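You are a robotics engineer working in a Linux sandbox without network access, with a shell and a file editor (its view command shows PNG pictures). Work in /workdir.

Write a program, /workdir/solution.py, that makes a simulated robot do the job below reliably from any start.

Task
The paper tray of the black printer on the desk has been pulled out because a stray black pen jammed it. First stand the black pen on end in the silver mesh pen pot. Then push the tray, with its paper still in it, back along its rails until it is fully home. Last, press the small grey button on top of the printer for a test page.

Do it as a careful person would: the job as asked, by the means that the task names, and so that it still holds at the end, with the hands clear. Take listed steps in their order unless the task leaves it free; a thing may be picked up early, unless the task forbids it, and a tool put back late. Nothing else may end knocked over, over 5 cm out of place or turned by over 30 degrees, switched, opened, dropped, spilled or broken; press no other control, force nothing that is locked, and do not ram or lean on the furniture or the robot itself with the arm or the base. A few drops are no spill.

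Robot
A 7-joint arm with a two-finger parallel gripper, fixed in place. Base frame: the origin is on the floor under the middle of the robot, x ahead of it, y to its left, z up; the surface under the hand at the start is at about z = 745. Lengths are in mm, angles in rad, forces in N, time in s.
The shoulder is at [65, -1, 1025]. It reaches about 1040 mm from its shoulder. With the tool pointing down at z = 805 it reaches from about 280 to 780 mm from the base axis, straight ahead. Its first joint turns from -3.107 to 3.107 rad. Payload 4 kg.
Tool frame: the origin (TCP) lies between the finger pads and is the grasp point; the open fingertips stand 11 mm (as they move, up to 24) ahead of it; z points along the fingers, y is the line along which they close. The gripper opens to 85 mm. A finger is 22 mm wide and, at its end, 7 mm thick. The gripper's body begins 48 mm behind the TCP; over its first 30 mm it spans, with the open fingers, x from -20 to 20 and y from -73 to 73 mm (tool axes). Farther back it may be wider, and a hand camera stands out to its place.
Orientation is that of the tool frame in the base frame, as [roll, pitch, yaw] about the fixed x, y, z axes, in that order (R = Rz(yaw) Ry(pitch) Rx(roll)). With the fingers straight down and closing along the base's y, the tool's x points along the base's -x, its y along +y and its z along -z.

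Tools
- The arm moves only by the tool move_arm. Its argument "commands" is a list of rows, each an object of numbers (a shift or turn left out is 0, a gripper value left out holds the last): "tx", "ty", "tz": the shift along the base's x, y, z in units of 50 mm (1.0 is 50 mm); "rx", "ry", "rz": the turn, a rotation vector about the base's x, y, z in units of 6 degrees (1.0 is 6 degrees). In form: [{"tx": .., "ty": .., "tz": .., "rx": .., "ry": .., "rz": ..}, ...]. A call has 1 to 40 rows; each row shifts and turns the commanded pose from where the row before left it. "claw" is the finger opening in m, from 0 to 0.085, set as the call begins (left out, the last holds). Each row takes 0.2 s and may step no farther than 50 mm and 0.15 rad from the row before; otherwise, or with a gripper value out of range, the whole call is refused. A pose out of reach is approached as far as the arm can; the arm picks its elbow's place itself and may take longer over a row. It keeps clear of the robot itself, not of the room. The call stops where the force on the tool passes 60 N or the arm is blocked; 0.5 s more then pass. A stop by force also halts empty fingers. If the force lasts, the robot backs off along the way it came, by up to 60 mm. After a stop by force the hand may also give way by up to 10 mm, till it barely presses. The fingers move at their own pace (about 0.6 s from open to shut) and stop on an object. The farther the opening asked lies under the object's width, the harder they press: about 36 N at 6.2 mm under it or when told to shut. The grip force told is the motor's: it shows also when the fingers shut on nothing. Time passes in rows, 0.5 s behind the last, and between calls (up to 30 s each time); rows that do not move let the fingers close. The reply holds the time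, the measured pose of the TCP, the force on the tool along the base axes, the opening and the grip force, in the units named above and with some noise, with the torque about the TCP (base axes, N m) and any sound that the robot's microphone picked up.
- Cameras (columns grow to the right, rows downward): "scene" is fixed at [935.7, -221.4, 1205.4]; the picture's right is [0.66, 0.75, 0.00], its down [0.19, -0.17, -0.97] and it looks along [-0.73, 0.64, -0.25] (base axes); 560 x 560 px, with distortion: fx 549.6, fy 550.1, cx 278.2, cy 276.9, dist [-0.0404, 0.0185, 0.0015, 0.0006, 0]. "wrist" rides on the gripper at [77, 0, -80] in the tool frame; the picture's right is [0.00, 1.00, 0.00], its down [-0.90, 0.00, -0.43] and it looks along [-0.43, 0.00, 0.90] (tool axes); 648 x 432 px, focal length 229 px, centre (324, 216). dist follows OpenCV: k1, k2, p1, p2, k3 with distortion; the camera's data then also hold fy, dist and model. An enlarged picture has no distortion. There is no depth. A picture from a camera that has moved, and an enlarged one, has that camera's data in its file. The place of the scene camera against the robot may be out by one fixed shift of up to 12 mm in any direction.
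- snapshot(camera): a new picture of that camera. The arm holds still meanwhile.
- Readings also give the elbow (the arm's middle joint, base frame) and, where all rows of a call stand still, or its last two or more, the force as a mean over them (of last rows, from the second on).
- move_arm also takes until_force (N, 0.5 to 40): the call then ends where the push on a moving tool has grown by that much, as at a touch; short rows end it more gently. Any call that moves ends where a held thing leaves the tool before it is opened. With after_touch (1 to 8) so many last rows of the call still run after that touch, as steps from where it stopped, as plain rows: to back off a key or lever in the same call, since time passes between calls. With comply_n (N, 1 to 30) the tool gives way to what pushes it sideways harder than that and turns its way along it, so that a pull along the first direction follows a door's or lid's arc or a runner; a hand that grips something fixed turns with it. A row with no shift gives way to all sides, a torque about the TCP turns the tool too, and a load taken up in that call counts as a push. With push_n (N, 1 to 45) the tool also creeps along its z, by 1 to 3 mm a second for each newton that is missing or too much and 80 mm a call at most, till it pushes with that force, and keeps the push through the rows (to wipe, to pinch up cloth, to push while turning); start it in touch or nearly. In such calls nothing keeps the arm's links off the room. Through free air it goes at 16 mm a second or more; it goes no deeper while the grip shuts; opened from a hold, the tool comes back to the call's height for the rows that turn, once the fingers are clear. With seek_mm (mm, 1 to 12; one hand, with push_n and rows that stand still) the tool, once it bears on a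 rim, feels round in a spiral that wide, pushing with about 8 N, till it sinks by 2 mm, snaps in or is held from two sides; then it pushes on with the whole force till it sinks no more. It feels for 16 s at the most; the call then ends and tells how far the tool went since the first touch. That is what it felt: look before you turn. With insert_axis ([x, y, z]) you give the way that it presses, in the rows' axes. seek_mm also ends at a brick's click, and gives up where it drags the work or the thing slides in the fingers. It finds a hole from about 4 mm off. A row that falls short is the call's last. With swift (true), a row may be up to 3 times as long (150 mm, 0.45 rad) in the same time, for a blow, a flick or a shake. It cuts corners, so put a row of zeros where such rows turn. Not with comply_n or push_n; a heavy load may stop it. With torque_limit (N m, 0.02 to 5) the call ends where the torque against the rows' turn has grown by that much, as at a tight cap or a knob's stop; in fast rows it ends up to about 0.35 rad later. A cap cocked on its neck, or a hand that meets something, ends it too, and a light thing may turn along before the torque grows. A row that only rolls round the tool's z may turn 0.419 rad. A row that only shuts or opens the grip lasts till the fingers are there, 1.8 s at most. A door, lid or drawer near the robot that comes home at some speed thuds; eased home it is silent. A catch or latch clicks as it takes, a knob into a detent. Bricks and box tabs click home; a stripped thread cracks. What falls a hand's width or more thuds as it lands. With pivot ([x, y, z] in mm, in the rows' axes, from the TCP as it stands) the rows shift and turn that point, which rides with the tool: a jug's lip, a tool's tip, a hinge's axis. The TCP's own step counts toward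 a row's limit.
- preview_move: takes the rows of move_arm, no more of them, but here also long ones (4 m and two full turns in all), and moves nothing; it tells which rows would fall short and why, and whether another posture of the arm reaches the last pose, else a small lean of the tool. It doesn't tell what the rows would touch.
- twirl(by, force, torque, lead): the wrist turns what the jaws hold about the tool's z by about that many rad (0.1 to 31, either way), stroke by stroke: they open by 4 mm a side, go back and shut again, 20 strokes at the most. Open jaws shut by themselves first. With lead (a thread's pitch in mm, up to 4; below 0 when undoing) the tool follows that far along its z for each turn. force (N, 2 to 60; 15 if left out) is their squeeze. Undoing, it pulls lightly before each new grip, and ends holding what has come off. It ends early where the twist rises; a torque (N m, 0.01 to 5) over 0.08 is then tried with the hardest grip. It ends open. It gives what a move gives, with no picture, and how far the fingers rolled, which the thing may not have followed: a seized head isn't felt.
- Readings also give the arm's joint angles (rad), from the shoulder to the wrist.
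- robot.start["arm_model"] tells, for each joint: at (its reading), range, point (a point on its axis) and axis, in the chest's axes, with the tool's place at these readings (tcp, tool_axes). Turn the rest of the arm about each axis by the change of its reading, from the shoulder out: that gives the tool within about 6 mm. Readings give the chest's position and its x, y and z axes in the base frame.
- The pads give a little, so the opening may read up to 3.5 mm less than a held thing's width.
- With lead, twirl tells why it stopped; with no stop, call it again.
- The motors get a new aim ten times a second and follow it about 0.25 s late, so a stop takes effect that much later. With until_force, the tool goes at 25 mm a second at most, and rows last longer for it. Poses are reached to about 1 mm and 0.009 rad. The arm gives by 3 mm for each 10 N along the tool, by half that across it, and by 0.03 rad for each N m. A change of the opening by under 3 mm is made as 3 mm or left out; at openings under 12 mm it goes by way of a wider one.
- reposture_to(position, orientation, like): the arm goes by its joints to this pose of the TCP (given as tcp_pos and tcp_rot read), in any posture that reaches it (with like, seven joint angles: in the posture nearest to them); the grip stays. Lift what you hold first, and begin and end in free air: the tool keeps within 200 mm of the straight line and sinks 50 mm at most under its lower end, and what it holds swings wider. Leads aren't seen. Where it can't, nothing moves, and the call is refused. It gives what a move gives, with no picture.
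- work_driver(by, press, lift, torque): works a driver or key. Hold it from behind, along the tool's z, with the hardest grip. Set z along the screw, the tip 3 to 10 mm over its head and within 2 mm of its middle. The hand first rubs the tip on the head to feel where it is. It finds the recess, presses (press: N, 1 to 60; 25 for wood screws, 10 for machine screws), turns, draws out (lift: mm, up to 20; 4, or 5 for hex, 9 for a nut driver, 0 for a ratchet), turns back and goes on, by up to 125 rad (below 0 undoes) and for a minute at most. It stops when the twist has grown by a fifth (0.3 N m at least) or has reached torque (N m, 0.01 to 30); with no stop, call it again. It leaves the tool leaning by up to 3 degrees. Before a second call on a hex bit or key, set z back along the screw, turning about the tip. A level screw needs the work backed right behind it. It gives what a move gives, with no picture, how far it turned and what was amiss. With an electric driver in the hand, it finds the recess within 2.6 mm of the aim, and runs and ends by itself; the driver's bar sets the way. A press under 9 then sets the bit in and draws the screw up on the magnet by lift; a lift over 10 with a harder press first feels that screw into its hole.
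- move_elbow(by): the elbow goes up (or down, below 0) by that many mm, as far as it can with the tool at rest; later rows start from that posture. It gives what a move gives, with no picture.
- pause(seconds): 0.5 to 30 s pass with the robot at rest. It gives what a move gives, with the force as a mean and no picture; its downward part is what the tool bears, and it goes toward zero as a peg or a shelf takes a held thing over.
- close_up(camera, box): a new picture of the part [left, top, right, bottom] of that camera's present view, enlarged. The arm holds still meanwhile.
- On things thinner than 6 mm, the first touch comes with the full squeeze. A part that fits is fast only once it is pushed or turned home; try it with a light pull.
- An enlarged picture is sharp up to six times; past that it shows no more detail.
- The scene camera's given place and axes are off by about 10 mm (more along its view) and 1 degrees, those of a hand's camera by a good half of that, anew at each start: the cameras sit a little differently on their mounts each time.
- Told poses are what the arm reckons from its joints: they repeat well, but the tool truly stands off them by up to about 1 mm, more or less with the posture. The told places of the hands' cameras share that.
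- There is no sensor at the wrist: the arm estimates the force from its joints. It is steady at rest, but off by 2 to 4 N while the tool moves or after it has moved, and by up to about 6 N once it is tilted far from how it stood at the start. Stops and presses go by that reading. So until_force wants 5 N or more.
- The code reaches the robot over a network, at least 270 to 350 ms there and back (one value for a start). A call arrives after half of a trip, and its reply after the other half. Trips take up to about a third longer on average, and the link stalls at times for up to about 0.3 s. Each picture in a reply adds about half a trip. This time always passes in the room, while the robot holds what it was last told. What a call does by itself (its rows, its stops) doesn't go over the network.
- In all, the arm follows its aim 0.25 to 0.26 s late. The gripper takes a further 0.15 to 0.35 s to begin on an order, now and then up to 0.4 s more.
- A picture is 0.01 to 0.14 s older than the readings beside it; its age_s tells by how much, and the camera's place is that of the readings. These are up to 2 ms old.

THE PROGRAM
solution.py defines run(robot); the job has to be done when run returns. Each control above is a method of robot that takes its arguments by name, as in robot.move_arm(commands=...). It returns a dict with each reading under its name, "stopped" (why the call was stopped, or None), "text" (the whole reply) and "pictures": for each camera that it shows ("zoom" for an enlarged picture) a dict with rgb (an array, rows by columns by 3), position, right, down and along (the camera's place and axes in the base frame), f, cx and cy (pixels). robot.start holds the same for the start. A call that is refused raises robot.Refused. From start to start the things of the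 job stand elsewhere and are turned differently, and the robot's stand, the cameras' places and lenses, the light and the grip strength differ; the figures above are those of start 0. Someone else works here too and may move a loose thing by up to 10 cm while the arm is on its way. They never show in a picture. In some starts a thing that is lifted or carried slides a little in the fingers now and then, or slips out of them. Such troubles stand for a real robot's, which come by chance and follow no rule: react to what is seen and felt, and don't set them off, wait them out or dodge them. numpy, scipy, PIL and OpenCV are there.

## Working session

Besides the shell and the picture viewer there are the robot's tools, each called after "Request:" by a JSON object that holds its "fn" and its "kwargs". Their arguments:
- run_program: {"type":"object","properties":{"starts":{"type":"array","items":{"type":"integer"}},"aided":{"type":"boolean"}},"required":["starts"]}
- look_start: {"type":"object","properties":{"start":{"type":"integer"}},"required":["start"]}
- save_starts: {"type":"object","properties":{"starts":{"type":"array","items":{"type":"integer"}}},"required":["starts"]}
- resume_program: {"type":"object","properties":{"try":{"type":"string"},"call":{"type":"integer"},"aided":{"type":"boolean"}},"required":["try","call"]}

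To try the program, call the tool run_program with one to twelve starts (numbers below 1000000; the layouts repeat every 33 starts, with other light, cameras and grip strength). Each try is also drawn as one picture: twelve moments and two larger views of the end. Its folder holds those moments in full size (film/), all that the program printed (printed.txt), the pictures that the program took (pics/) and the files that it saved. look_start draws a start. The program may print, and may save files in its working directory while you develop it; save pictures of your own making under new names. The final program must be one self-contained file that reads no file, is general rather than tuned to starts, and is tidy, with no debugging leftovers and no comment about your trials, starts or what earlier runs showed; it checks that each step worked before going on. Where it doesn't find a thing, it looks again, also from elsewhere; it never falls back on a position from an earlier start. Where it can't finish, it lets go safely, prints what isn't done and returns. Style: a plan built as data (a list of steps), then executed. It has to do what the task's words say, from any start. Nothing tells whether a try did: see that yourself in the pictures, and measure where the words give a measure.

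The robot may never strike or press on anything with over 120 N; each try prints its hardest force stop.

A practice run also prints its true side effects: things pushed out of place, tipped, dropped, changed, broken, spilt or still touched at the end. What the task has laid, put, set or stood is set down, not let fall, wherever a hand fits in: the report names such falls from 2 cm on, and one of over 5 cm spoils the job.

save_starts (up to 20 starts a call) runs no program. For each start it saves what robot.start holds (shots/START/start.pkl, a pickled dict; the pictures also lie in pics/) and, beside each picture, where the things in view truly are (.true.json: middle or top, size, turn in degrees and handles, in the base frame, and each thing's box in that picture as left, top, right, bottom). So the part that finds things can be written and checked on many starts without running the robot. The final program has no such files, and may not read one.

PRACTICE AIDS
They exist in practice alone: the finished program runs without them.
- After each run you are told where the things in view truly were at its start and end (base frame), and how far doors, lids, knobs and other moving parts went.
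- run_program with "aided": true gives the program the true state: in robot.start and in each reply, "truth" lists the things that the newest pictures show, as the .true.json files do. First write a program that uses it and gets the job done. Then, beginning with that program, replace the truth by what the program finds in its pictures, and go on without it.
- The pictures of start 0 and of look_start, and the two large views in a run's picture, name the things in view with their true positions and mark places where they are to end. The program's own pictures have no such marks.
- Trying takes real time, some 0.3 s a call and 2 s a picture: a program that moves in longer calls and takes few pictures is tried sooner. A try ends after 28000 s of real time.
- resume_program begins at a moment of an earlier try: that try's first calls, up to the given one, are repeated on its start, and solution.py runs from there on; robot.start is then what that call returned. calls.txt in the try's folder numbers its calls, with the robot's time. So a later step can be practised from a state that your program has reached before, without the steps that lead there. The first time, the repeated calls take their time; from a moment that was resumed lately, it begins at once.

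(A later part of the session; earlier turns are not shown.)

```bash
cd /workdir && ls -la . dev runs && cat dev/a_base.py
```

```text
.:
total 104
drwxr-xr-x  8 agent agent  4096 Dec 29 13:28 .
drwxr-xr-x 22 root  root   4096 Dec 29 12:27 ..
-rw-r--r--  1 agent agent   507 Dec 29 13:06 cams.py
drwxr-xr-x  2 agent agent  4096 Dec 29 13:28 dev
-rw-r--r--  1 agent agent   865 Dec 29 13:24 e1.py
-rw-r--r--  1 agent agent  1138 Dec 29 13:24 e2.py
-rw-r--r--  1 agent agent  1510 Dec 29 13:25 e3.py
-rw-r--r--  1 agent agent  2054 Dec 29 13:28 e4.py
-rw-r--r--  1 agent agent  1742 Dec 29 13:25 ev.py
-rw-r--r--  1 agent agent  1481 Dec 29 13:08 geo.py
-rw-r--r--  1 agent agent   287 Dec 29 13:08 m2.py
-rw-r--r--  1 agent agent   861 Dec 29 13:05 mont.py
drwxr-xr-x  2 agent agent  4096 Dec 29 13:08 my
drwxr-xr-x  2 agent agent  4096 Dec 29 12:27 pics
drwxr-xr-x 12 agent agent  4096 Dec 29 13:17 runs
drwxr-xr-x 42 agent agent  4096 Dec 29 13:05 shots
-rw-r--r--  1 agent agent   608 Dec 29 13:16 shots.py
-rw-r--r--  1 agent agent 19604 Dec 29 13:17 solution.py
drwxr-xr-x  3 agent agent  4096 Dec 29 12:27 start0
-rw-r--r--  1 agent agent   335 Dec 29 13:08 t1.py
-rw-r--r--  1 agent agent  1654 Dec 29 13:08 t2.py
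-rw-r--r--  1 agent agent   868 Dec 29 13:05 tab.py

dev:
total 56
drwxr-xr-x 2 agent agent  4096 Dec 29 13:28 .
drwxr-xr-x 8 agent agent  4096 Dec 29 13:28 ..
-rw-r--r-- 1 agent agent 12041 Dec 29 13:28 a_base.py
-rw-r--r-- 1 agent agent  6795 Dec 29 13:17 aided.py
-rw-r--r-- 1 agent agent  9088 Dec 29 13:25 b_vision.py
-rw-r--r-- 1 agent agent 10179 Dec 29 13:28 c_vision.py
-rw-r--r-- 1 agent agent  1375 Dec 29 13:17 log.py

runs:
total 48
drwxr-xr-x 12 agent agent 4096 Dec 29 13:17 .
drwxr-xr-x  8 agent agent 4096 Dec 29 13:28 ..
drwxr-xr-x  4 agent agent 4096 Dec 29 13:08 003_start0
drwxr-xr-x  4 agent agent 4096 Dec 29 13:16 004_start0
drwxr-xr-x  4 agent agent 4096 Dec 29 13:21 005_start1
drwxr-xr-x  4 agent agent 4096 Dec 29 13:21 005_start2
drwxr-xr-x  4 agent agent 4096 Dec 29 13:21 005_start3
drwxr-xr-x  4 agent agent 4096 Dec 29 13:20 005_start4
drwxr-xr-x  4 agent agent 4096 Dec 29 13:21 005_start5
drwxr-xr-x  4 agent agent 4096 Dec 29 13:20 005_start6
drwxr-xr-x  4 agent agent 4096 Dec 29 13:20 005_start7
drwxr-xr-x  4 agent agent 4096 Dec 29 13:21 005_start8
"""Stand the stray pen in the pen pot, push the paper tray home and press the print button.

Lengths are in mm, angles in rad and forces in N. Things on the printer are given in the
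tray frame: its origin lies on the floor under the middle of the paper's front edge, with
x to the right, y into the printer and z up.
"""
import itertools
from collections import namedtuple

import cv2
import numpy as np
from scipy.optimize import least_squares, minimize
from scipy.spatial.transform import Rotation

UP = np.array([0.0, 0.0, 1.0])

# Dimensions of the things.
DESK_Z = 745.0
PAPER_Z, PAPER_HALF = DESK_Z + 37.0, 105.4
WALL_Z, WALL_INNER, WALL_OUTER = DESK_Z + 47.5, 108.0, 113.0
PLATE_Z, PLATE_HALF, PLATE_FRONT, PLATE_BACK = DESK_Z + 62.0, 126.0, -20.5, -5.0
HANDLE_Z, HANDLE_HALF, HANDLE_FRONT = DESK_Z + 40.0, 56.0, -51.0
SLOT_Z, BODY_Z, PILLAR_Z = DESK_Z + 67.0, DESK_Z + 163.0, DESK_Z + 215.0
PRINTER_HALF, PRINTER_DEPTH = 190.0, 380.0
BUTTON_X, BUTTON_BEHIND, BUTTON_Z, BUTTON_RADIUS = -157.0, 49.5, DESK_Z + 223.0, 11.0
PEN_LENGTH, BARREL_LENGTH, PEN_RADIUS = 142.0, 114.0, 5.0
POT_RADIUS, POT_FLOOR_Z, POT_RIM_Z = 40.0, DESK_Z + 3.5, DESK_Z + 98.0

# Dimensions of the hand, in the tool frame.
TIP, PAD_HALF, PAD_THICK = 24.0, 11.0, 7.0
CAMERA_AT = np.array([77.0, 0.0, -81.0])
OPEN = 85.0

SAFE_Z = PILLAR_Z + 65.0


class Failure(Exception):
    """A step did not work; it may be tried again."""


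# ---------------------------------------------------------------- geometry

Pose = namedtuple("Pose", "p R")


def unit(v):
    return v / np.linalg.norm(v, axis=-1, keepdims=True)


def turn(axis, angle):
    return Rotation.from_rotvec(unit(np.asarray(axis, float)) * angle).as_matrix()


def heading(angle):
    return np.array([np.cos(angle), np.sin(angle), 0.0])


def level(v):
    return np.array([v[0], v[1], 0.0])


def at_height(p, z):
    return np.array([p[0], p[1], z])


def shifted(pose, by):
    return Pose(pose.p + by, pose.R)


def leaning(towards, pitch, roll=0.0):
    """Tool axes with x along the level direction `towards`, the fingers tipped that way by pitch."""
    upright = np.column_stack([towards, np.cross(-UP, towards), -UP])
    return upright @ turn([1, 0, 0], roll) @ turn([0, 1, 0], -pitch).T


class Tray:
    """The tray frame, and the distance `face` from its origin to the printer's face."""

    def __init__(self, x, y, yaw, face):
        self.values = np.array([x, y, yaw, face], float)
        self.origin, self.face = np.array([x, y, 0.0]), face
        self.right, self.inward = heading(yaw), heading(yaw + np.pi / 2)
        self.axes = np.column_stack([self.right, self.inward, UP])

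    def world(self, local):
        return np.asarray(local, float) @ self.axes.T + self.origin

    def local(self, world):
        return (np.asarray(world, float) - self.origin) @ self.axes

    def pushed(self, by):
        x, y, _ = self.origin + by * self.inward
        return Tray(x, y, self.values[2], self.face - by)

    def boxes(self):
        """The tray and the printer as (low corner, high corner) in the tray frame."""
        face, back = self.face, self.face + PRINTER_DEPTH
        spans = [(-HANDLE_HALF, HANDLE_HALF, HANDLE_FRONT, PLATE_FRONT, HANDLE_Z - 5, HANDLE_Z + 5),
                 (-PLATE_HALF, PLATE_HALF, PLATE_FRONT, PLATE_BACK, DESK_Z, PLATE_Z),
                 (-WALL_OUTER, WALL_OUTER, PLATE_BACK, back, DESK_Z, PAPER_Z - 5),
                 (-WALL_OUTER, -WALL_INNER, PLATE_BACK, back, DESK_Z, WALL_Z),
                 (WALL_INNER, WALL_OUTER, PLATE_BACK, back, DESK_Z, WALL_Z),
                 (-PLATE_HALF, PLATE_HALF, face, back, SLOT_Z, BODY_Z),
                 (-PRINTER_HALF, -PLATE_HALF, face, back, DESK_Z, PILLAR_Z),
                 (PLATE_HALF, PRINTER_HALF, face, back, DESK_Z, PILLAR_Z)]
        return [(np.array(span[0::2]), np.array(span[1::2])) for span in spans]

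    def hides(self, eye, points, margin):
        """Whether the tray or the printer stands between the eye and each point."""
        eye = self.local(eye)
        sight = self.local(points) - eye + 1e-9
        hidden = np.zeros(points.shape[:-1], bool)
        for low, high in self.boxes():
            a, b = (low - margin - eye) / sight, (high + margin - eye) / sight
            enter, leave = np.minimum(a, b).max(axis=-1), np.maximum(a, b).min(axis=-1)
            hidden |= (enter < leave) & (enter < 1) & (leave > 0)
        return hidden

    def distance(self, points):
        """Distance of each point from the walls and the printer; negative inside."""
        local = self.local(points)
        nearest = np.full(local.shape[:-1], np.inf)
        for low, high in self.boxes():
            out = np.maximum(low - local, local - high)
            outside = np.linalg.norm(np.maximum(out, 0), axis=-1)
            nearest = np.minimum(nearest, outside + np.minimum(out.max(axis=-1), 0))
        return nearest


def pot_distance(pot, points):
    """Distance of each point from the pot's wall."""
    radial = np.abs(np.linalg.norm(points[..., :2] - pot[:2], axis=-1) - (POT_RADIUS - 2)) - 2
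    return np.hypot(np.maximum(radial, 0), np.maximum(points[..., 2] - POT_RIM_Z, 0))


def box_edges(xs, ys, zs, spacing):
    grids = [np.linspace(a, b, int(abs(b - a) / spacing) + 2) for a, b in (xs, ys, zs)]
    index = np.array(list(itertools.product(*(range(len(g)) for g in grids))))
    on_edge = ((index == 0) | (index == [len(g) - 1 for g in grids])).sum(axis=1) >= 2
    return np.column_stack([g[index[on_edge, i]] for i, g in enumerate(grids)])


def finger_points(opening):
    """Points on both fingers, in the tool frame."""
    half = opening / 2
    one = np.vstack([box_edges((-PAD_HALF, PAD_HALF), (half, half + PAD_THICK), (-13, TIP), 6),
                     box_edges((-7, 7), (half + PAD_THICK, half + 13), (-20, TIP - 7), 8)])
    return np.vstack([one, one * [1, -1, 1]])


def body_points(opening):
    """Points on the finger links, the gripper's body, the cameras and the wrist, in the tool frame."""
    half = opening / 2
    around = np.linspace(0, 2 * np.pi, 16, endpoint=False)
    rings = [np.column_stack([r * np.cos(around), r * np.sin(around), np.full(16, z)])
             for z, r in ((-100, 38), (-130, 38), (-160, 38), (-200, 38), (-250, 42), (-300, 50))]
    return np.vstack(rings + [box_edges((-14, 14), (-half - 30, half + 30), (-40, -18), 20),
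                              box_edges((-20, 20), (-half - 13, half + 13), (-90, -22), 25),
                              box_edges((-14, 14), (-67, 67), (-88, -58), 25),
                              box_edges((-56, -33), (-18, 18), (-127, -85), 25),
                              box_edges((62, 98), (-20, 20), (-122, -85), 25),
                              box_edges((35, 79), (-46, 46), (-168, -142), 25)])


def placed(pose, points):
    return points @ pose.R.T + pose.p


# ---------------------------------------------------------------- the arm

class Arm:
    """Moves the tool along smooth paths that keep the last joint within its range."""

    def __init__(self, robot):
        self.robot, self.state = robot, robot.start
        model = robot.start["arm_model"]
        joints = np.array(model["point"])
        self.shoulder = np.array(robot.start["chest position"]) + at_height(joints[0], joints[1][2])
        self.upper = np.linalg.norm(joints[3] - joints[1])
        self.fore = np.linalg.norm(joints[5] - joints[3])
        self.hand = np.linalg.norm(model["tcp"] - joints[5])

    @property
    def pose(self):
        return Pose(np.array(self.state["tcp_pos"], float),
                    Rotation.from_euler("xyz", self.state["tcp_rot"]).as_matrix())

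    @property
    def width(self):
        return self.state["width"]

    def outward(self, p):
        return unit(level(p - self.shoulder))

    def forearm(self, p, z):
        """The forearm's direction with the elbow up, and the wrist's distance from the shoulder."""
        span = p - self.hand * z - self.shoulder
        reach = np.linalg.norm(span)
        along = span / reach
        cosine = np.clip((reach ** 2 + self.fore ** 2 - self.upper ** 2) / (2 * reach * self.fore), -1, 1)
        return cosine * along - np.sqrt(1 - cosine ** 2) * unit(UP - along[2] * along), reach

    def spun(self, p, z, spin):
        """The pose with the tool along z and the last joint at spin."""
        forearm, _ = self.forearm(p, z)
        x = turn(-z, spin) @ unit(forearm - (forearm @ z) * z)
        return Pose(p, np.column_stack([x, np.cross(z, x), z]))

    def spin(self, pose):
        zero = self.spun(pose.p, pose.R[:, 2], 0.0).R
        return np.arctan2(-pose.R[:, 0] @ zero[:, 1], pose.R[:, 0] @ zero[:, 0])

    def ease(self, pose):
        """How far the pose is from the limits of the arm: below 0 out of reach, 1 at ease."""
        forearm, reach = self.forearm(pose.p, pose.R[:, 2])
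        bend = np.arccos(np.clip(forearm @ pose.R[:, 2], -1, 1))
        return min(1.0, (self.upper + self.fore - 10 - reach) / 30, (reach - 290) / 80,
                   (1.98 - bend) / 0.25, (bend - 0.2) / 0.25, (2.95 - abs(self.spin(pose))) / 0.3)

    def path(self, start, spin, goal, step):
        """Poses along a straight line, with the tool's axis and the last joint turning evenly."""
        z0, z1 = start.R[:, 2], goal.R[:, 2]
        spin_to = self.spin(goal)
        angle = np.arccos(np.clip(z0 @ z1, -1, 1)) + abs(spin_to - spin)
        count = int(np.ceil(max(np.linalg.norm(goal.p - start.p) / step, angle / (step / 350), 1)))
        shares = np.linspace(0, 1, count + 1)[1:]
        return [self.spun(start.p + s * (goal.p - start.p), unit(z0 + s * (z1 - z0)), spin + s * (spin_to - spin))
                for s in shares]

    def present_spin(self):
        spin = self.spin(self.pose)
        return spin + 2 * np.pi * np.round((self.state["joint angles"][6] - spin) / (2 * np.pi))

    def follow(self, poses, **options):
        """Run through the poses; returns False if a call ended early."""
        rows = []
        for a, b in zip([self.pose] + poses, poses):
            shift, twist = b.p - a.p, Rotation.from_matrix(b.R @ a.R.T).as_rotvec()
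            parts = int(max(np.linalg.norm(shift) / 48, np.linalg.norm(twist) / 0.14)) + 1
            values = np.concatenate([shift / 50, twist / np.radians(6)]) / parts
            rows += [dict(zip(("tx", "ty", "tz", "rx", "ry", "rz"), values.tolist()))] * parts
        for first in range(0, len(rows), 40):
            self.state = self.robot.move_arm(commands=rows[first:first + 40], **options)
            LOG(self, rows[first:first + 40], options)
            if self.state["stopped"]:
                return False
        return True

    def go(self, *goals, step=35.0, **options):
        """Move through free air by way of the goals, and check the arrival."""
        poses, start, spin = [], self.pose, self.present_spin()
        for goal in goals:
            poses += self.path(start, spin, goal, step)
            start, spin = goal, self.spin(goal)
        if not self.follow(poses, **options):
            raise Failure(f"the arm was stopped ({self.state['stopped']})")
        if not self.is_at(goals[-1], 1.5, 0.015):
            self.follow([goals[-1]])
        if not self.is_at(goals[-1], 4.0, 0.04):
            raise Failure("the arm could not reach its goal")

    def is_at(self, goal, mm, rad):
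        pose = self.pose
        twist = Rotation.from_matrix(goal.R @ pose.R.T).magnitude()
        return np.linalg.norm(goal.p - pose.p) < mm and twist < rad

    def feel(self, shift, force, step, **options):
        """Shift the tool until it pushes with the force; returns whether it did."""
        start = self.pose
        count = int(np.ceil(np.linalg.norm(shift) / step))
        poses = [shifted(start, shift * (i + 1) / count) for i in range(count)]
        return not self.follow(poses, until_force=force, **options)

    def grip(self, opening):
        self.state = self.robot.move_arm(commands=[{}] * 4, claw=opening / 1000)
        LOG(self, [], {'claw': opening})
```

```bash
cd /workdir && cat dev/b_vision.py dev/c_vision.py
```

```text
# ---------------------------------------------------------------- pictures

class Picture:
    """A picture with its camera. `mount` is the camera's shift and turn off its told place."""

    def __init__(self, data, mount=None, hand=None, opening=OPEN):
        self.data, self.hand, self.opening = data, hand, opening
        self.rgb = np.asarray(data["rgb"], np.float32)
        self.level = np.percentile(self.rgb.max(axis=2), 90)
        self.remount(np.zeros(6) if mount is None else mount)
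        self.free = np.full(self.rgb.shape[:2], 255, np.uint8)
        if hand is not None:
            self.hide_hand()

    def remount(self, mount):
        told = np.column_stack([self.data[key] for key in ("right", "down", "along")])
        self.position = self.data["position"] + told @ mount[:3]
        self.axes = told @ Rotation.from_rotvec(mount[3:]).as_matrix()

    def hide_hand(self):
        half = self.opening / 2
        tip = TIP - 13 * (self.opening / OPEN) ** 3
        parts = [box_edges((-13, 13), (half - 1.5, half + 15), (-24, tip + 2), 50),
                 np.vstack([box_edges((-22, 22), (half - 1.5, half + 32), (-42, tip - 38), 50),
                            box_edges((-22, 22), (8, 76), (-75, -60), 80)])]
        for part, side in itertools.product(parts, (1, -1)):
            corners = self.pixels(placed(self.hand, part * [1, side, 1]))
            cv2.fillConvexPoly(self.free, cv2.convexHull(corners.astype(np.int32)), 0)
        self.free[-self.free.shape[0] // 10:] = 0

    def pixels(self, points):
        seen = (np.asarray(points, float) - self.position) @ self.axes
        depth = np.maximum(seen[..., 2], 1.0)
        x, y = np.clip(seen[..., 0] / depth, -9, 9), np.clip(seen[..., 1] / depth, -9, 9)
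        if "dist" in self.data:
            k1, k2, p1, p2, k3 = self.data["dist"]
            r = np.minimum(x * x + y * y, 1.0)
            gain = 1 + r * (k1 + r * (k2 + r * k3))
            x, y = (x * gain + 2 * p1 * x * y + p2 * (r + 2 * x * x),
                    y * gain + 2 * p2 * x * y + p1 * (r + 2 * y * y))
        f = self.data["f"]
        return np.stack([f * x + self.data["cx"] - CENTRE, self.data.get("fy", f) * y + self.data["cy"] - CENTRE], -1)

    def sample(self, points):
        """Colours at a two-dimensional array of points, and where these are in view."""
        where = self.pixels(points).astype(np.float32)
        return (cv2.remap(self.rgb, where, None, cv2.INTER_LINEAR),
                cv2.remap(self.free, where, None, cv2.INTER_LINEAR) > 250)

    def rays(self, points):
        """Directions to the points in the camera's own axes."""
        return unit((points - self.position) @ self.axes)

    def hits(self, rays, z):
        """Where rays in the camera's axes meet the height z."""
        directions = rays @ self.axes.T
        return self.position + directions * ((z - self.position[2]) / directions[..., 2])[..., None]


CENTRE = 0.5


def grid(origin, a, b, a_values, b_values):
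    """Points origin + i a + j b, with i along the columns and j along the rows."""
    return origin + np.asarray(a_values)[None, :, None] * a + np.asarray(b_values)[:, None, None] * b


def level_map(picture, centre, z, half, step):
    """The picture laid onto the height z: points, colours, and where they are in view."""
    values = np.arange(-half, half + step / 2, step)
    points = grid(at_height(centre, z), heading(0), heading(np.pi / 2), values, values)
    return (points, *picture.sample(points))


def disc(radius):
    return cv2.getStructuringElement(cv2.MORPH_ELLIPSE, (2 * radius + 1, 2 * radius + 1))


def is_white(picture, rgb):
    brightest = rgb.max(axis=-1)
    return (rgb.min(axis=-1) > 0.7 * brightest) & (brightest > 0.45 * picture.level)


def is_dark(picture, rgb):
    return rgb.max(axis=-1) < 0.42 * picture.level


def papers(picture, centre, half, step):
    """White patches with a dark frame at the height of the tray's paper: (score, outline), best first."""
    points, rgb, seen = level_map(picture, centre, PAPER_Z, half, step)
    white = cv2.morphologyEx((is_white(picture, rgb) & seen).astype(np.uint8), cv2.MORPH_OPEN, disc(int(6 / step)))
    dark = cv2.dilate((is_dark(picture, rgb) & seen).astype(np.uint8), disc(int(np.ceil(6 / step))))
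    found = []
    for contour in cv2.findContours(white, cv2.RETR_EXTERNAL, cv2.CHAIN_APPROX_NONE)[0]:
        hull = cv2.convexHull(contour)
        area, length = cv2.contourArea(hull) * step ** 2, max(cv2.minAreaRect(hull)[1]) * step
        if not 9000 < area < 70000 or length > 330:
            continue
        columns, rows = contour[:, 0].T
        open_view = cv2.erode(seen.astype(np.uint8), disc(2))[rows, columns] > 0
        framed = dark[rows, columns][open_view].sum() / max(open_view.sum(), 0.6 * len(rows))
        if framed > 0.6:
            found.append((framed * min(1.0, area / 30000), points[hull[:, 0, 1], hull[:, 0, 0]]))
    return sorted(found, key=lambda item: -item[0])


def rough_tray(picture, centre):
    """The tray from one picture that shows all its paper, or None."""
    for _, outline in papers(picture, centre, 330, 2.0):
        (x, y), size, degrees = cv2.minAreaRect(outline[:, :2].astype(np.float32))
        options = []
        for quarter in range(4):
            inward = heading(np.radians(degrees + 90 * quarter))
            depth, width = size if quarter % 2 == 0 else size[::-1]
            beyond = grid(np.array([x, y, PAPER_Z]), inward, np.cross(inward, UP),
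                          depth / 2 + np.arange(45, 100, 5), np.arange(-100, 101, 5))
            rgb, seen = picture.sample(beyond)
            darkness = (is_dark(picture, rgb) & seen).sum() / max(seen.sum(), 60)
            front = np.array([x, y, 0]) - inward * depth / 2
            lintel = picture.hits(picture.rays(at_height(front + inward * depth, PAPER_Z)), SLOT_Z)
            if abs(width - 2 * PAPER_HALF) < 20:
                yaw = np.radians(degrees + 90 * quarter - 90)
                options.append((darkness, Tray(front[0], front[1], yaw, (lintel - front) @ inward)))
        options.sort(key=lambda item: -item[0])
        if options and options[0][0] > 0.85 and all(other[0] < options[0][0] - 0.15 for other in options[1:]):
            return options[0][1]
    return None


def tray_edges(tray):
    """The paper's edges and the lintel above it, as (axis across the edge, sign outward, place, height)."""
    return [(0, -1, -PAPER_HALF, PAPER_Z), (0, 1, PAPER_HALF, PAPER_Z), (1, -1, 0.0, PAPER_Z), (1, 1, tray.face, SLOT_Z)]


def edge_rays(picture, tray, search):
    """For each of the tray's edges, rays to where the paper ends in the picture."""
    camera, found = tray.local(picture.position), []
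    offsets = np.arange(-search, search, 0.25)
    for axis, sign, place, z in tray_edges(tray):
        along = np.arange(15, tray.face - 30, 6.0) if axis == 0 else np.arange(-80, 81, 5.0)
        across = np.eye(3)[axis]
        points = tray.world(grid(place * across + z * UP, sign * across, np.eye(3)[1 - axis], offsets, along))
        rgb, seen = picture.sample(points)
        rays = []
        hidden = sign * (camera[axis] - place) > 15
        for line, profile, visible in zip(points, rgb[..., 2], seen):
            drop = np.convolve(profile, np.r_[-np.ones(6), np.ones(6)] / 6, "valid")
            at = int(np.argmax(drop)) + 6
            bright, dark = profile[max(at - 14, 0):at - 5].mean(), profile[at + 5:at + 14].mean()
            if hidden or not visible.all() or not 12 < at < len(profile) - 12 or dark > 0.45 * bright or bright < 0.25 * picture.level:
                continue
            share = np.clip((profile[at - 10:at + 10] - dark) / (bright - dark), 0, 1).sum()
            rays.append(picture.rays(line[at - 10] + (share - 0.5) * (line[1] - line[0])))
        found.append(np.array(rays).reshape(-1, 3))
    return found


def fit_tray(pictures, tray):
    """The tray and the hand camera's mount that suit all the pictures best, or None."""
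    mount = np.zeros(6)
    spread = np.array([4.0, 4.0, 7.0, 0.009, 0.009, 0.009])
    for search in (18, 8):
        rays = [edge_rays(picture, tray, search) for picture in pictures]

        def misfit(values):
            trial, errors = Tray(*values[:4]), [values[4:] / spread]
            for picture, edges in zip(pictures, rays):
                picture.remount(values[4:])
                for (axis, _, place, z), edge in zip(tray_edges(trial), edges):
                    errors.append(trial.local(picture.hits(edge, z))[:, axis] - place)
            return np.concatenate(errors)

        if min(sum(len(edges[k]) for edges in rays) for k in range(4)) < 20:
            return None
        values = least_squares(misfit, np.r_[tray.values, mount], loss="soft_l1", f_scale=0.7,
                               x_scale=np.r_[1, 1, 0.005, 1, spread / 4]).x
        error = np.median(np.abs(misfit(values)[6:]))
        tray, mount = Tray(*values[:4]), values[4:]
    DBG(error=error, n=[[len(e) for e in edges] for edges in rays])
    return (tray, mount) if error < 1.0 else None


Pen = namedtuple("Pen", "centre axis floor")


def darkness_map(rgb, usable, step):
    """From 0 to 1: how much darker than its surroundings each point of a narrow thing is."""
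    value = rgb.max(axis=-1)
    value = np.where(usable, value, np.percentile(value[usable], 70)).astype(np.float32)
    ground = cv2.morphologyEx(cv2.blur(value, (3, 3)), cv2.MORPH_CLOSE, disc(int(13 / step)))
    return (np.clip((0.75 - value / np.maximum(ground, 1)) / 0.4, 0, 1) * usable).astype(np.float32)


def fit_barrel(spots, dark, part):
    """Middle and direction of the bar that best covers the dark spots of one part."""
    middle = spots[part].mean(axis=0)
    axis = np.linalg.svd(spots[part] - middle, full_matrices=False)[2][0]
    near = np.abs((spots - middle) @ [-axis[1], axis[0]]) < 22
    near &= np.abs((spots - middle) @ axis) < BARREL_LENGTH
    spots, gain = spots[near], dark[near] - 0.5

    def place(values):
        angle = np.arctan2(axis[1], axis[0]) + values[2] / 60
        return middle + values[0] * axis + values[1] * np.array([-axis[1], axis[0]]), heading(angle)[:2]

    def loss(values):
        centre, along = place(values)
        length, width = np.abs((spots - centre) @ along), np.abs((spots - centre) @ [-along[1], along[0]])
        cover = np.clip((BARREL_LENGTH / 2 - length) / 3 + 0.5, 0, 1) * np.clip((PEN_RADIUS - width) / 2 + 0.5, 0, 1)
        return -cover @ gain + 0.002 * values[0] ** 2

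    first = min(([slide, side, 0.0] for slide in range(-40, 41, 5) for side in (-3, 0, 3)), key=loss)
    simplex = first + np.vstack([np.zeros(3), np.diag([4.0, 1.5, 1.5])])
    return place(minimize(loss, first, method="Nelder-Mead", options={"initial_simplex": simplex, "xatol": 0.05}).x)


def lying_pen(picture, tray, floor, centre, half):
    """The pen lying on the paper or on the desk (by the floor's height) near centre, or None."""
    on_paper = floor == PAPER_Z
    step = 1.0 if half < 200 else 1.5
    points, rgb, usable = level_map(picture, centre, floor + PEN_RADIUS, half, step)
    usable &= ~tray.hides(picture.position, points, 1.0 if on_paper else 3.5)
    under = tray.local(picture.hits(picture.rays(points), floor))
    if on_paper:
        usable &= (np.abs(under[..., 0]) < PAPER_HALF - 1.5) & (under[..., 1] > 1.5)
    else:
        usable &= under[..., 1] < tray.face + 20
    if usable.sum() < 2000:
        return None
    raw = darkness_map(rgb, usable, step)
    dark = cv2.morphologyEx(raw, cv2.MORPH_CLOSE, disc(int(2 / step)))
    solid = cv2.morphologyEx((dark > 0.5).astype(np.uint8), cv2.MORPH_OPEN, disc(1))
    count, labels, stats, _ = cv2.connectedComponentsWithStats(cv2.dilate(solid, disc(int(3 / step))))
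    spots, best = points[usable][:, :2], None
    for label in range(1, count):
        part = ((labels == label) & (solid > 0))[usable]
        if not 180 < part.sum() * step ** 2 < 2400 or np.hypot(*stats[label, 2:4]) * step > 190:
            continue
        middle, axis = fit_barrel(spots, dark[usable], part)
        length, width = np.abs((spots - middle) @ axis), np.abs((spots - middle) @ [-axis[1], axis[0]])
        inside = (length < BARREL_LENGTH / 2 - 2) & (width < PEN_RADIUS - 1)
        beside = (length < BARREL_LENGTH / 2) & (width > PEN_RADIUS + 3) & (width < PEN_RADIUS + 9)
        if not inside.any() or not beside.any():
            continue
        shown = inside.sum() * step ** 2 / ((BARREL_LENGTH - 4) * (2 * PEN_RADIUS - 2))
        fill = raw[usable][inside].mean()
        flanks = np.mean(rgb.max(axis=-1)[usable][beside] > 1.6 * np.median(rgb.max(axis=-1)[usable][inside]))
        DBG(pen=(round(shown, 2), round(float(fill), 2), round(flanks, 2)))
        if shown > (0.25 if on_paper else 0.55) and fill > 0.68 and flanks > 0.8:
            if best is None or shown * fill > best[0]:
                best = shown * fill, Pen(at_height(middle, floor + PEN_RADIUS), at_height(axis, 0), floor)


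def greyness(picture, rgb):
    """The share of blue, which is low on wood and on dark things and high on silver and white."""
    return (rgb[..., 2] / (rgb[..., 0] + 0.15 * picture.level)).astype(np.float32)


def ring_mean(values, seen, inner, outer, step):
    """Around each map point: the mean of the values seen in a ring, and the share of it that is seen."""
    reach = np.arange(-int(outer / step) - 1, int(outer / step) + 2) * step
    radius = np.hypot(*np.meshgrid(reach, reach))
    ring = ((radius >= inner) & (radius <= outer)).astype(np.float32)
    share = cv2.filter2D(seen.astype(np.float32), -1, ring / ring.sum(), borderType=cv2.BORDER_CONSTANT)
    total = cv2.filter2D(values * seen, -1, ring / ring.sum(), borderType=cv2.BORDER_CONSTANT)
    return total / np.maximum(share, 0.05), share


def pot_in(picture, centre, half):
    """The middle of the pot near centre, from its silver rim and floor, or None."""
    step = 1.0 if half < 200 else 2.0
    points, rgb, seen = level_map(picture, centre, POT_RIM_Z - 2, half + 50, step)
    grey = greyness(picture, rgb)
    seen &= ~is_dark(picture, rgb)
    rim, share = ring_mean(grey, seen, POT_RADIUS - 3, POT_RADIUS - 0.5, step)
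    around, _ = ring_mean(grey, seen, POT_RADIUS + 4, POT_RADIUS + 9, step)
    score = np.where(share > 0.45, (rim - around) * np.sqrt(share), 0)
    for _ in range(5):
        row, column = np.unravel_index(np.argmax(score), score.shape)
        if score[row, column] < 0.04:
            break
        pot = at_height(points[row, column], DESK_Z)
        if has_rim(picture, pot):
            return pot
        cv2.circle(score, (int(column), int(row)), int(15 / step), 0, -1)
    return None


def circle(centre, z, radii):
    angles = np.linspace(0, 2 * np.pi, 48, endpoint=False)
    spokes = np.column_stack([np.cos(angles), np.sin(angles), 0 * angles])
    return at_height(centre, z) + np.asarray(radii, float)[:, None, None] * spokes


def has_rim(picture, pot):
    """Whether a silver rim runs all round there, with plain desk beside most of it."""
    rgb, seen = picture.sample(circle(pot, POT_RIM_Z - 2, POT_RADIUS + np.array([-3.5, -2, -0.5, 6])))
    grey, seen = greyness(picture, rgb), (seen & ~is_dark(picture, rgb)).all(axis=0)
    if seen.mean() < 0.4:
        return False
    rim, beside = grey[:3].max(axis=0)[seen], grey[3][seen]
    desk = np.percentile(beside, 25)
    DBG(rim=np.round([seen.mean(), np.mean(rim > desk + 0.1), np.mean(rim > beside + 0.08)], 2))
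    return np.mean(rim > desk + 0.1) > 0.88 and np.mean(rim > beside + 0.08) > 0.45


def is_over_pot_floor(picture, foot):
    """Whether the pot's silver floor lies round the point, with the desk beyond it."""
    rgb, seen = picture.sample(circle(foot, POT_FLOOR_Z, [8, 12, 16, 60, 70, 80]))
    grey, seen = greyness(picture, rgb), seen & ~is_dark(picture, rgb)
    if seen[:3].sum() < 30 or seen[3:].sum() < 20:
        return False
    desk = np.percentile(grey[3:][seen[3:]], 20)
    DBG(floor=np.mean(grey[:3][seen[:3]] > desk + 0.12))
    return np.mean(grey[:3][seen[:3]] > desk + 0.12) > 0.85


def pen_stands(picture, pot):
    """Whether a dark line leans from the pot's floor over its rim."""
    feet = np.vstack([circle(pot, POT_FLOOR_Z, [8, 16, 24, 31])[:, ::3].reshape(-1, 3), at_height(pot, POT_FLOOR_Z)])
    rests = circle(pot, POT_RIM_Z, [0, 15, 26, 31, 34]).reshape(-1, 3)
    along = unit(rests[None] - feet[:, None])[:, :, None]
    lines = (feet[:, None, None] + along * np.linspace(40, 122, 20)[:, None]).reshape(-1, 20, 3)
    rgb, seen = picture.sample(lines)
    around, _ = picture.sample(circle(pot, POT_RIM_Z, [45, 55]))
    dark = seen & (rgb.max(axis=-1) < 0.55 * np.median(around.max(axis=-1)))
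    DBG(stands=dark.mean(axis=1).max())
    return dark.mean(axis=1).max() > 0.7


def barrel_end(picture, foot, along):
    """How far the held pen's barrel ends beyond the point foot (tool frame, along the pen), or None."""
    places, sides = np.arange(-95.0, 45), np.arange(-22, 22.1, 0.5)
    rgb, seen = picture.sample(placed(picture.hand, grid(foot, np.eye(3)[1], along, sides, places)))
    value = rgb.max(axis=-1)
    flank = np.median(value[:, np.abs(sides) > 12], axis=1)
    clear = seen.all(axis=1) & (flank > 0.35 * picture.level)
    dark = cv2.morphologyEx((value < 0.5 * flank[:, None]).astype(np.uint8), cv2.MORPH_CLOSE, disc(4))
    width = dark[:, np.abs(sides) < 12].sum(axis=1) * 0.5
    barrel = clear & (width > 6.5) & (width < 15)
    bare = clear & (width < 6.5)
    gain = np.cumsum(barrel.astype(float) - bare)
    end = int(np.argmax(gain))
    DBG(width=np.median(width[barrel]) if barrel.any() else 0)
    return places[end] if gain[end] > 12 and bare[end + 1:end + 9].sum() > 5 else None


def button_in(picture, expected):
    """The middle of the round grey button near its expected place, or None."""
    points, rgb, seen = level_map(picture, expected, BUTTON_Z, 45, 0.5)
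    value = rgb.mean(axis=-1)
    value = np.minimum(value, np.percentile(value, 96.5))
    inside, share = ring_mean(value, seen, 0, BUTTON_RADIUS, 0.5)
    around, _ = ring_mean(value, seen, BUTTON_RADIUS + 1, BUTTON_RADIUS + 6, 0.5)
    near = np.linalg.norm(points - expected, axis=-1) < 18
    contrast = np.where(near & (share > 0.95), inside - around, 0)
    best = np.unravel_index(np.argmax(contrast), contrast.shape)
    DBG(button=contrast[best] / inside[best])
    return points[best] if contrast[best] > 0.3 * inside[best] > 0 else None


def tray_lamp_lit(picture, tray, button):
    """Whether the orange lamp behind the button, which tells of an open tray, is lit."""
    rgb, _ = picture.sample(grid(at_height(button, PILLAR_Z), tray.right, tray.inward,
                                 np.arange(-12, 13), np.arange(22, 80)))
    DBG(lamp=np.mean(rgb[..., 0] > 215))
    return np.mean(rgb[..., 0] > 215) > 0.012


def page_printed(picture, tray):
    """Whether a white page lies in the printer's output bin."""
    rgb, seen = picture.sample(tray.world(grid(BODY_Z * UP, np.eye(3)[0], np.eye(3)[1],
                                               np.arange(-70, 71, 2), tray.face + np.arange(30, 160, 2))))
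    return seen.sum() > 500 and np.mean(is_white(picture, rgb)[seen]) > 0.4
```

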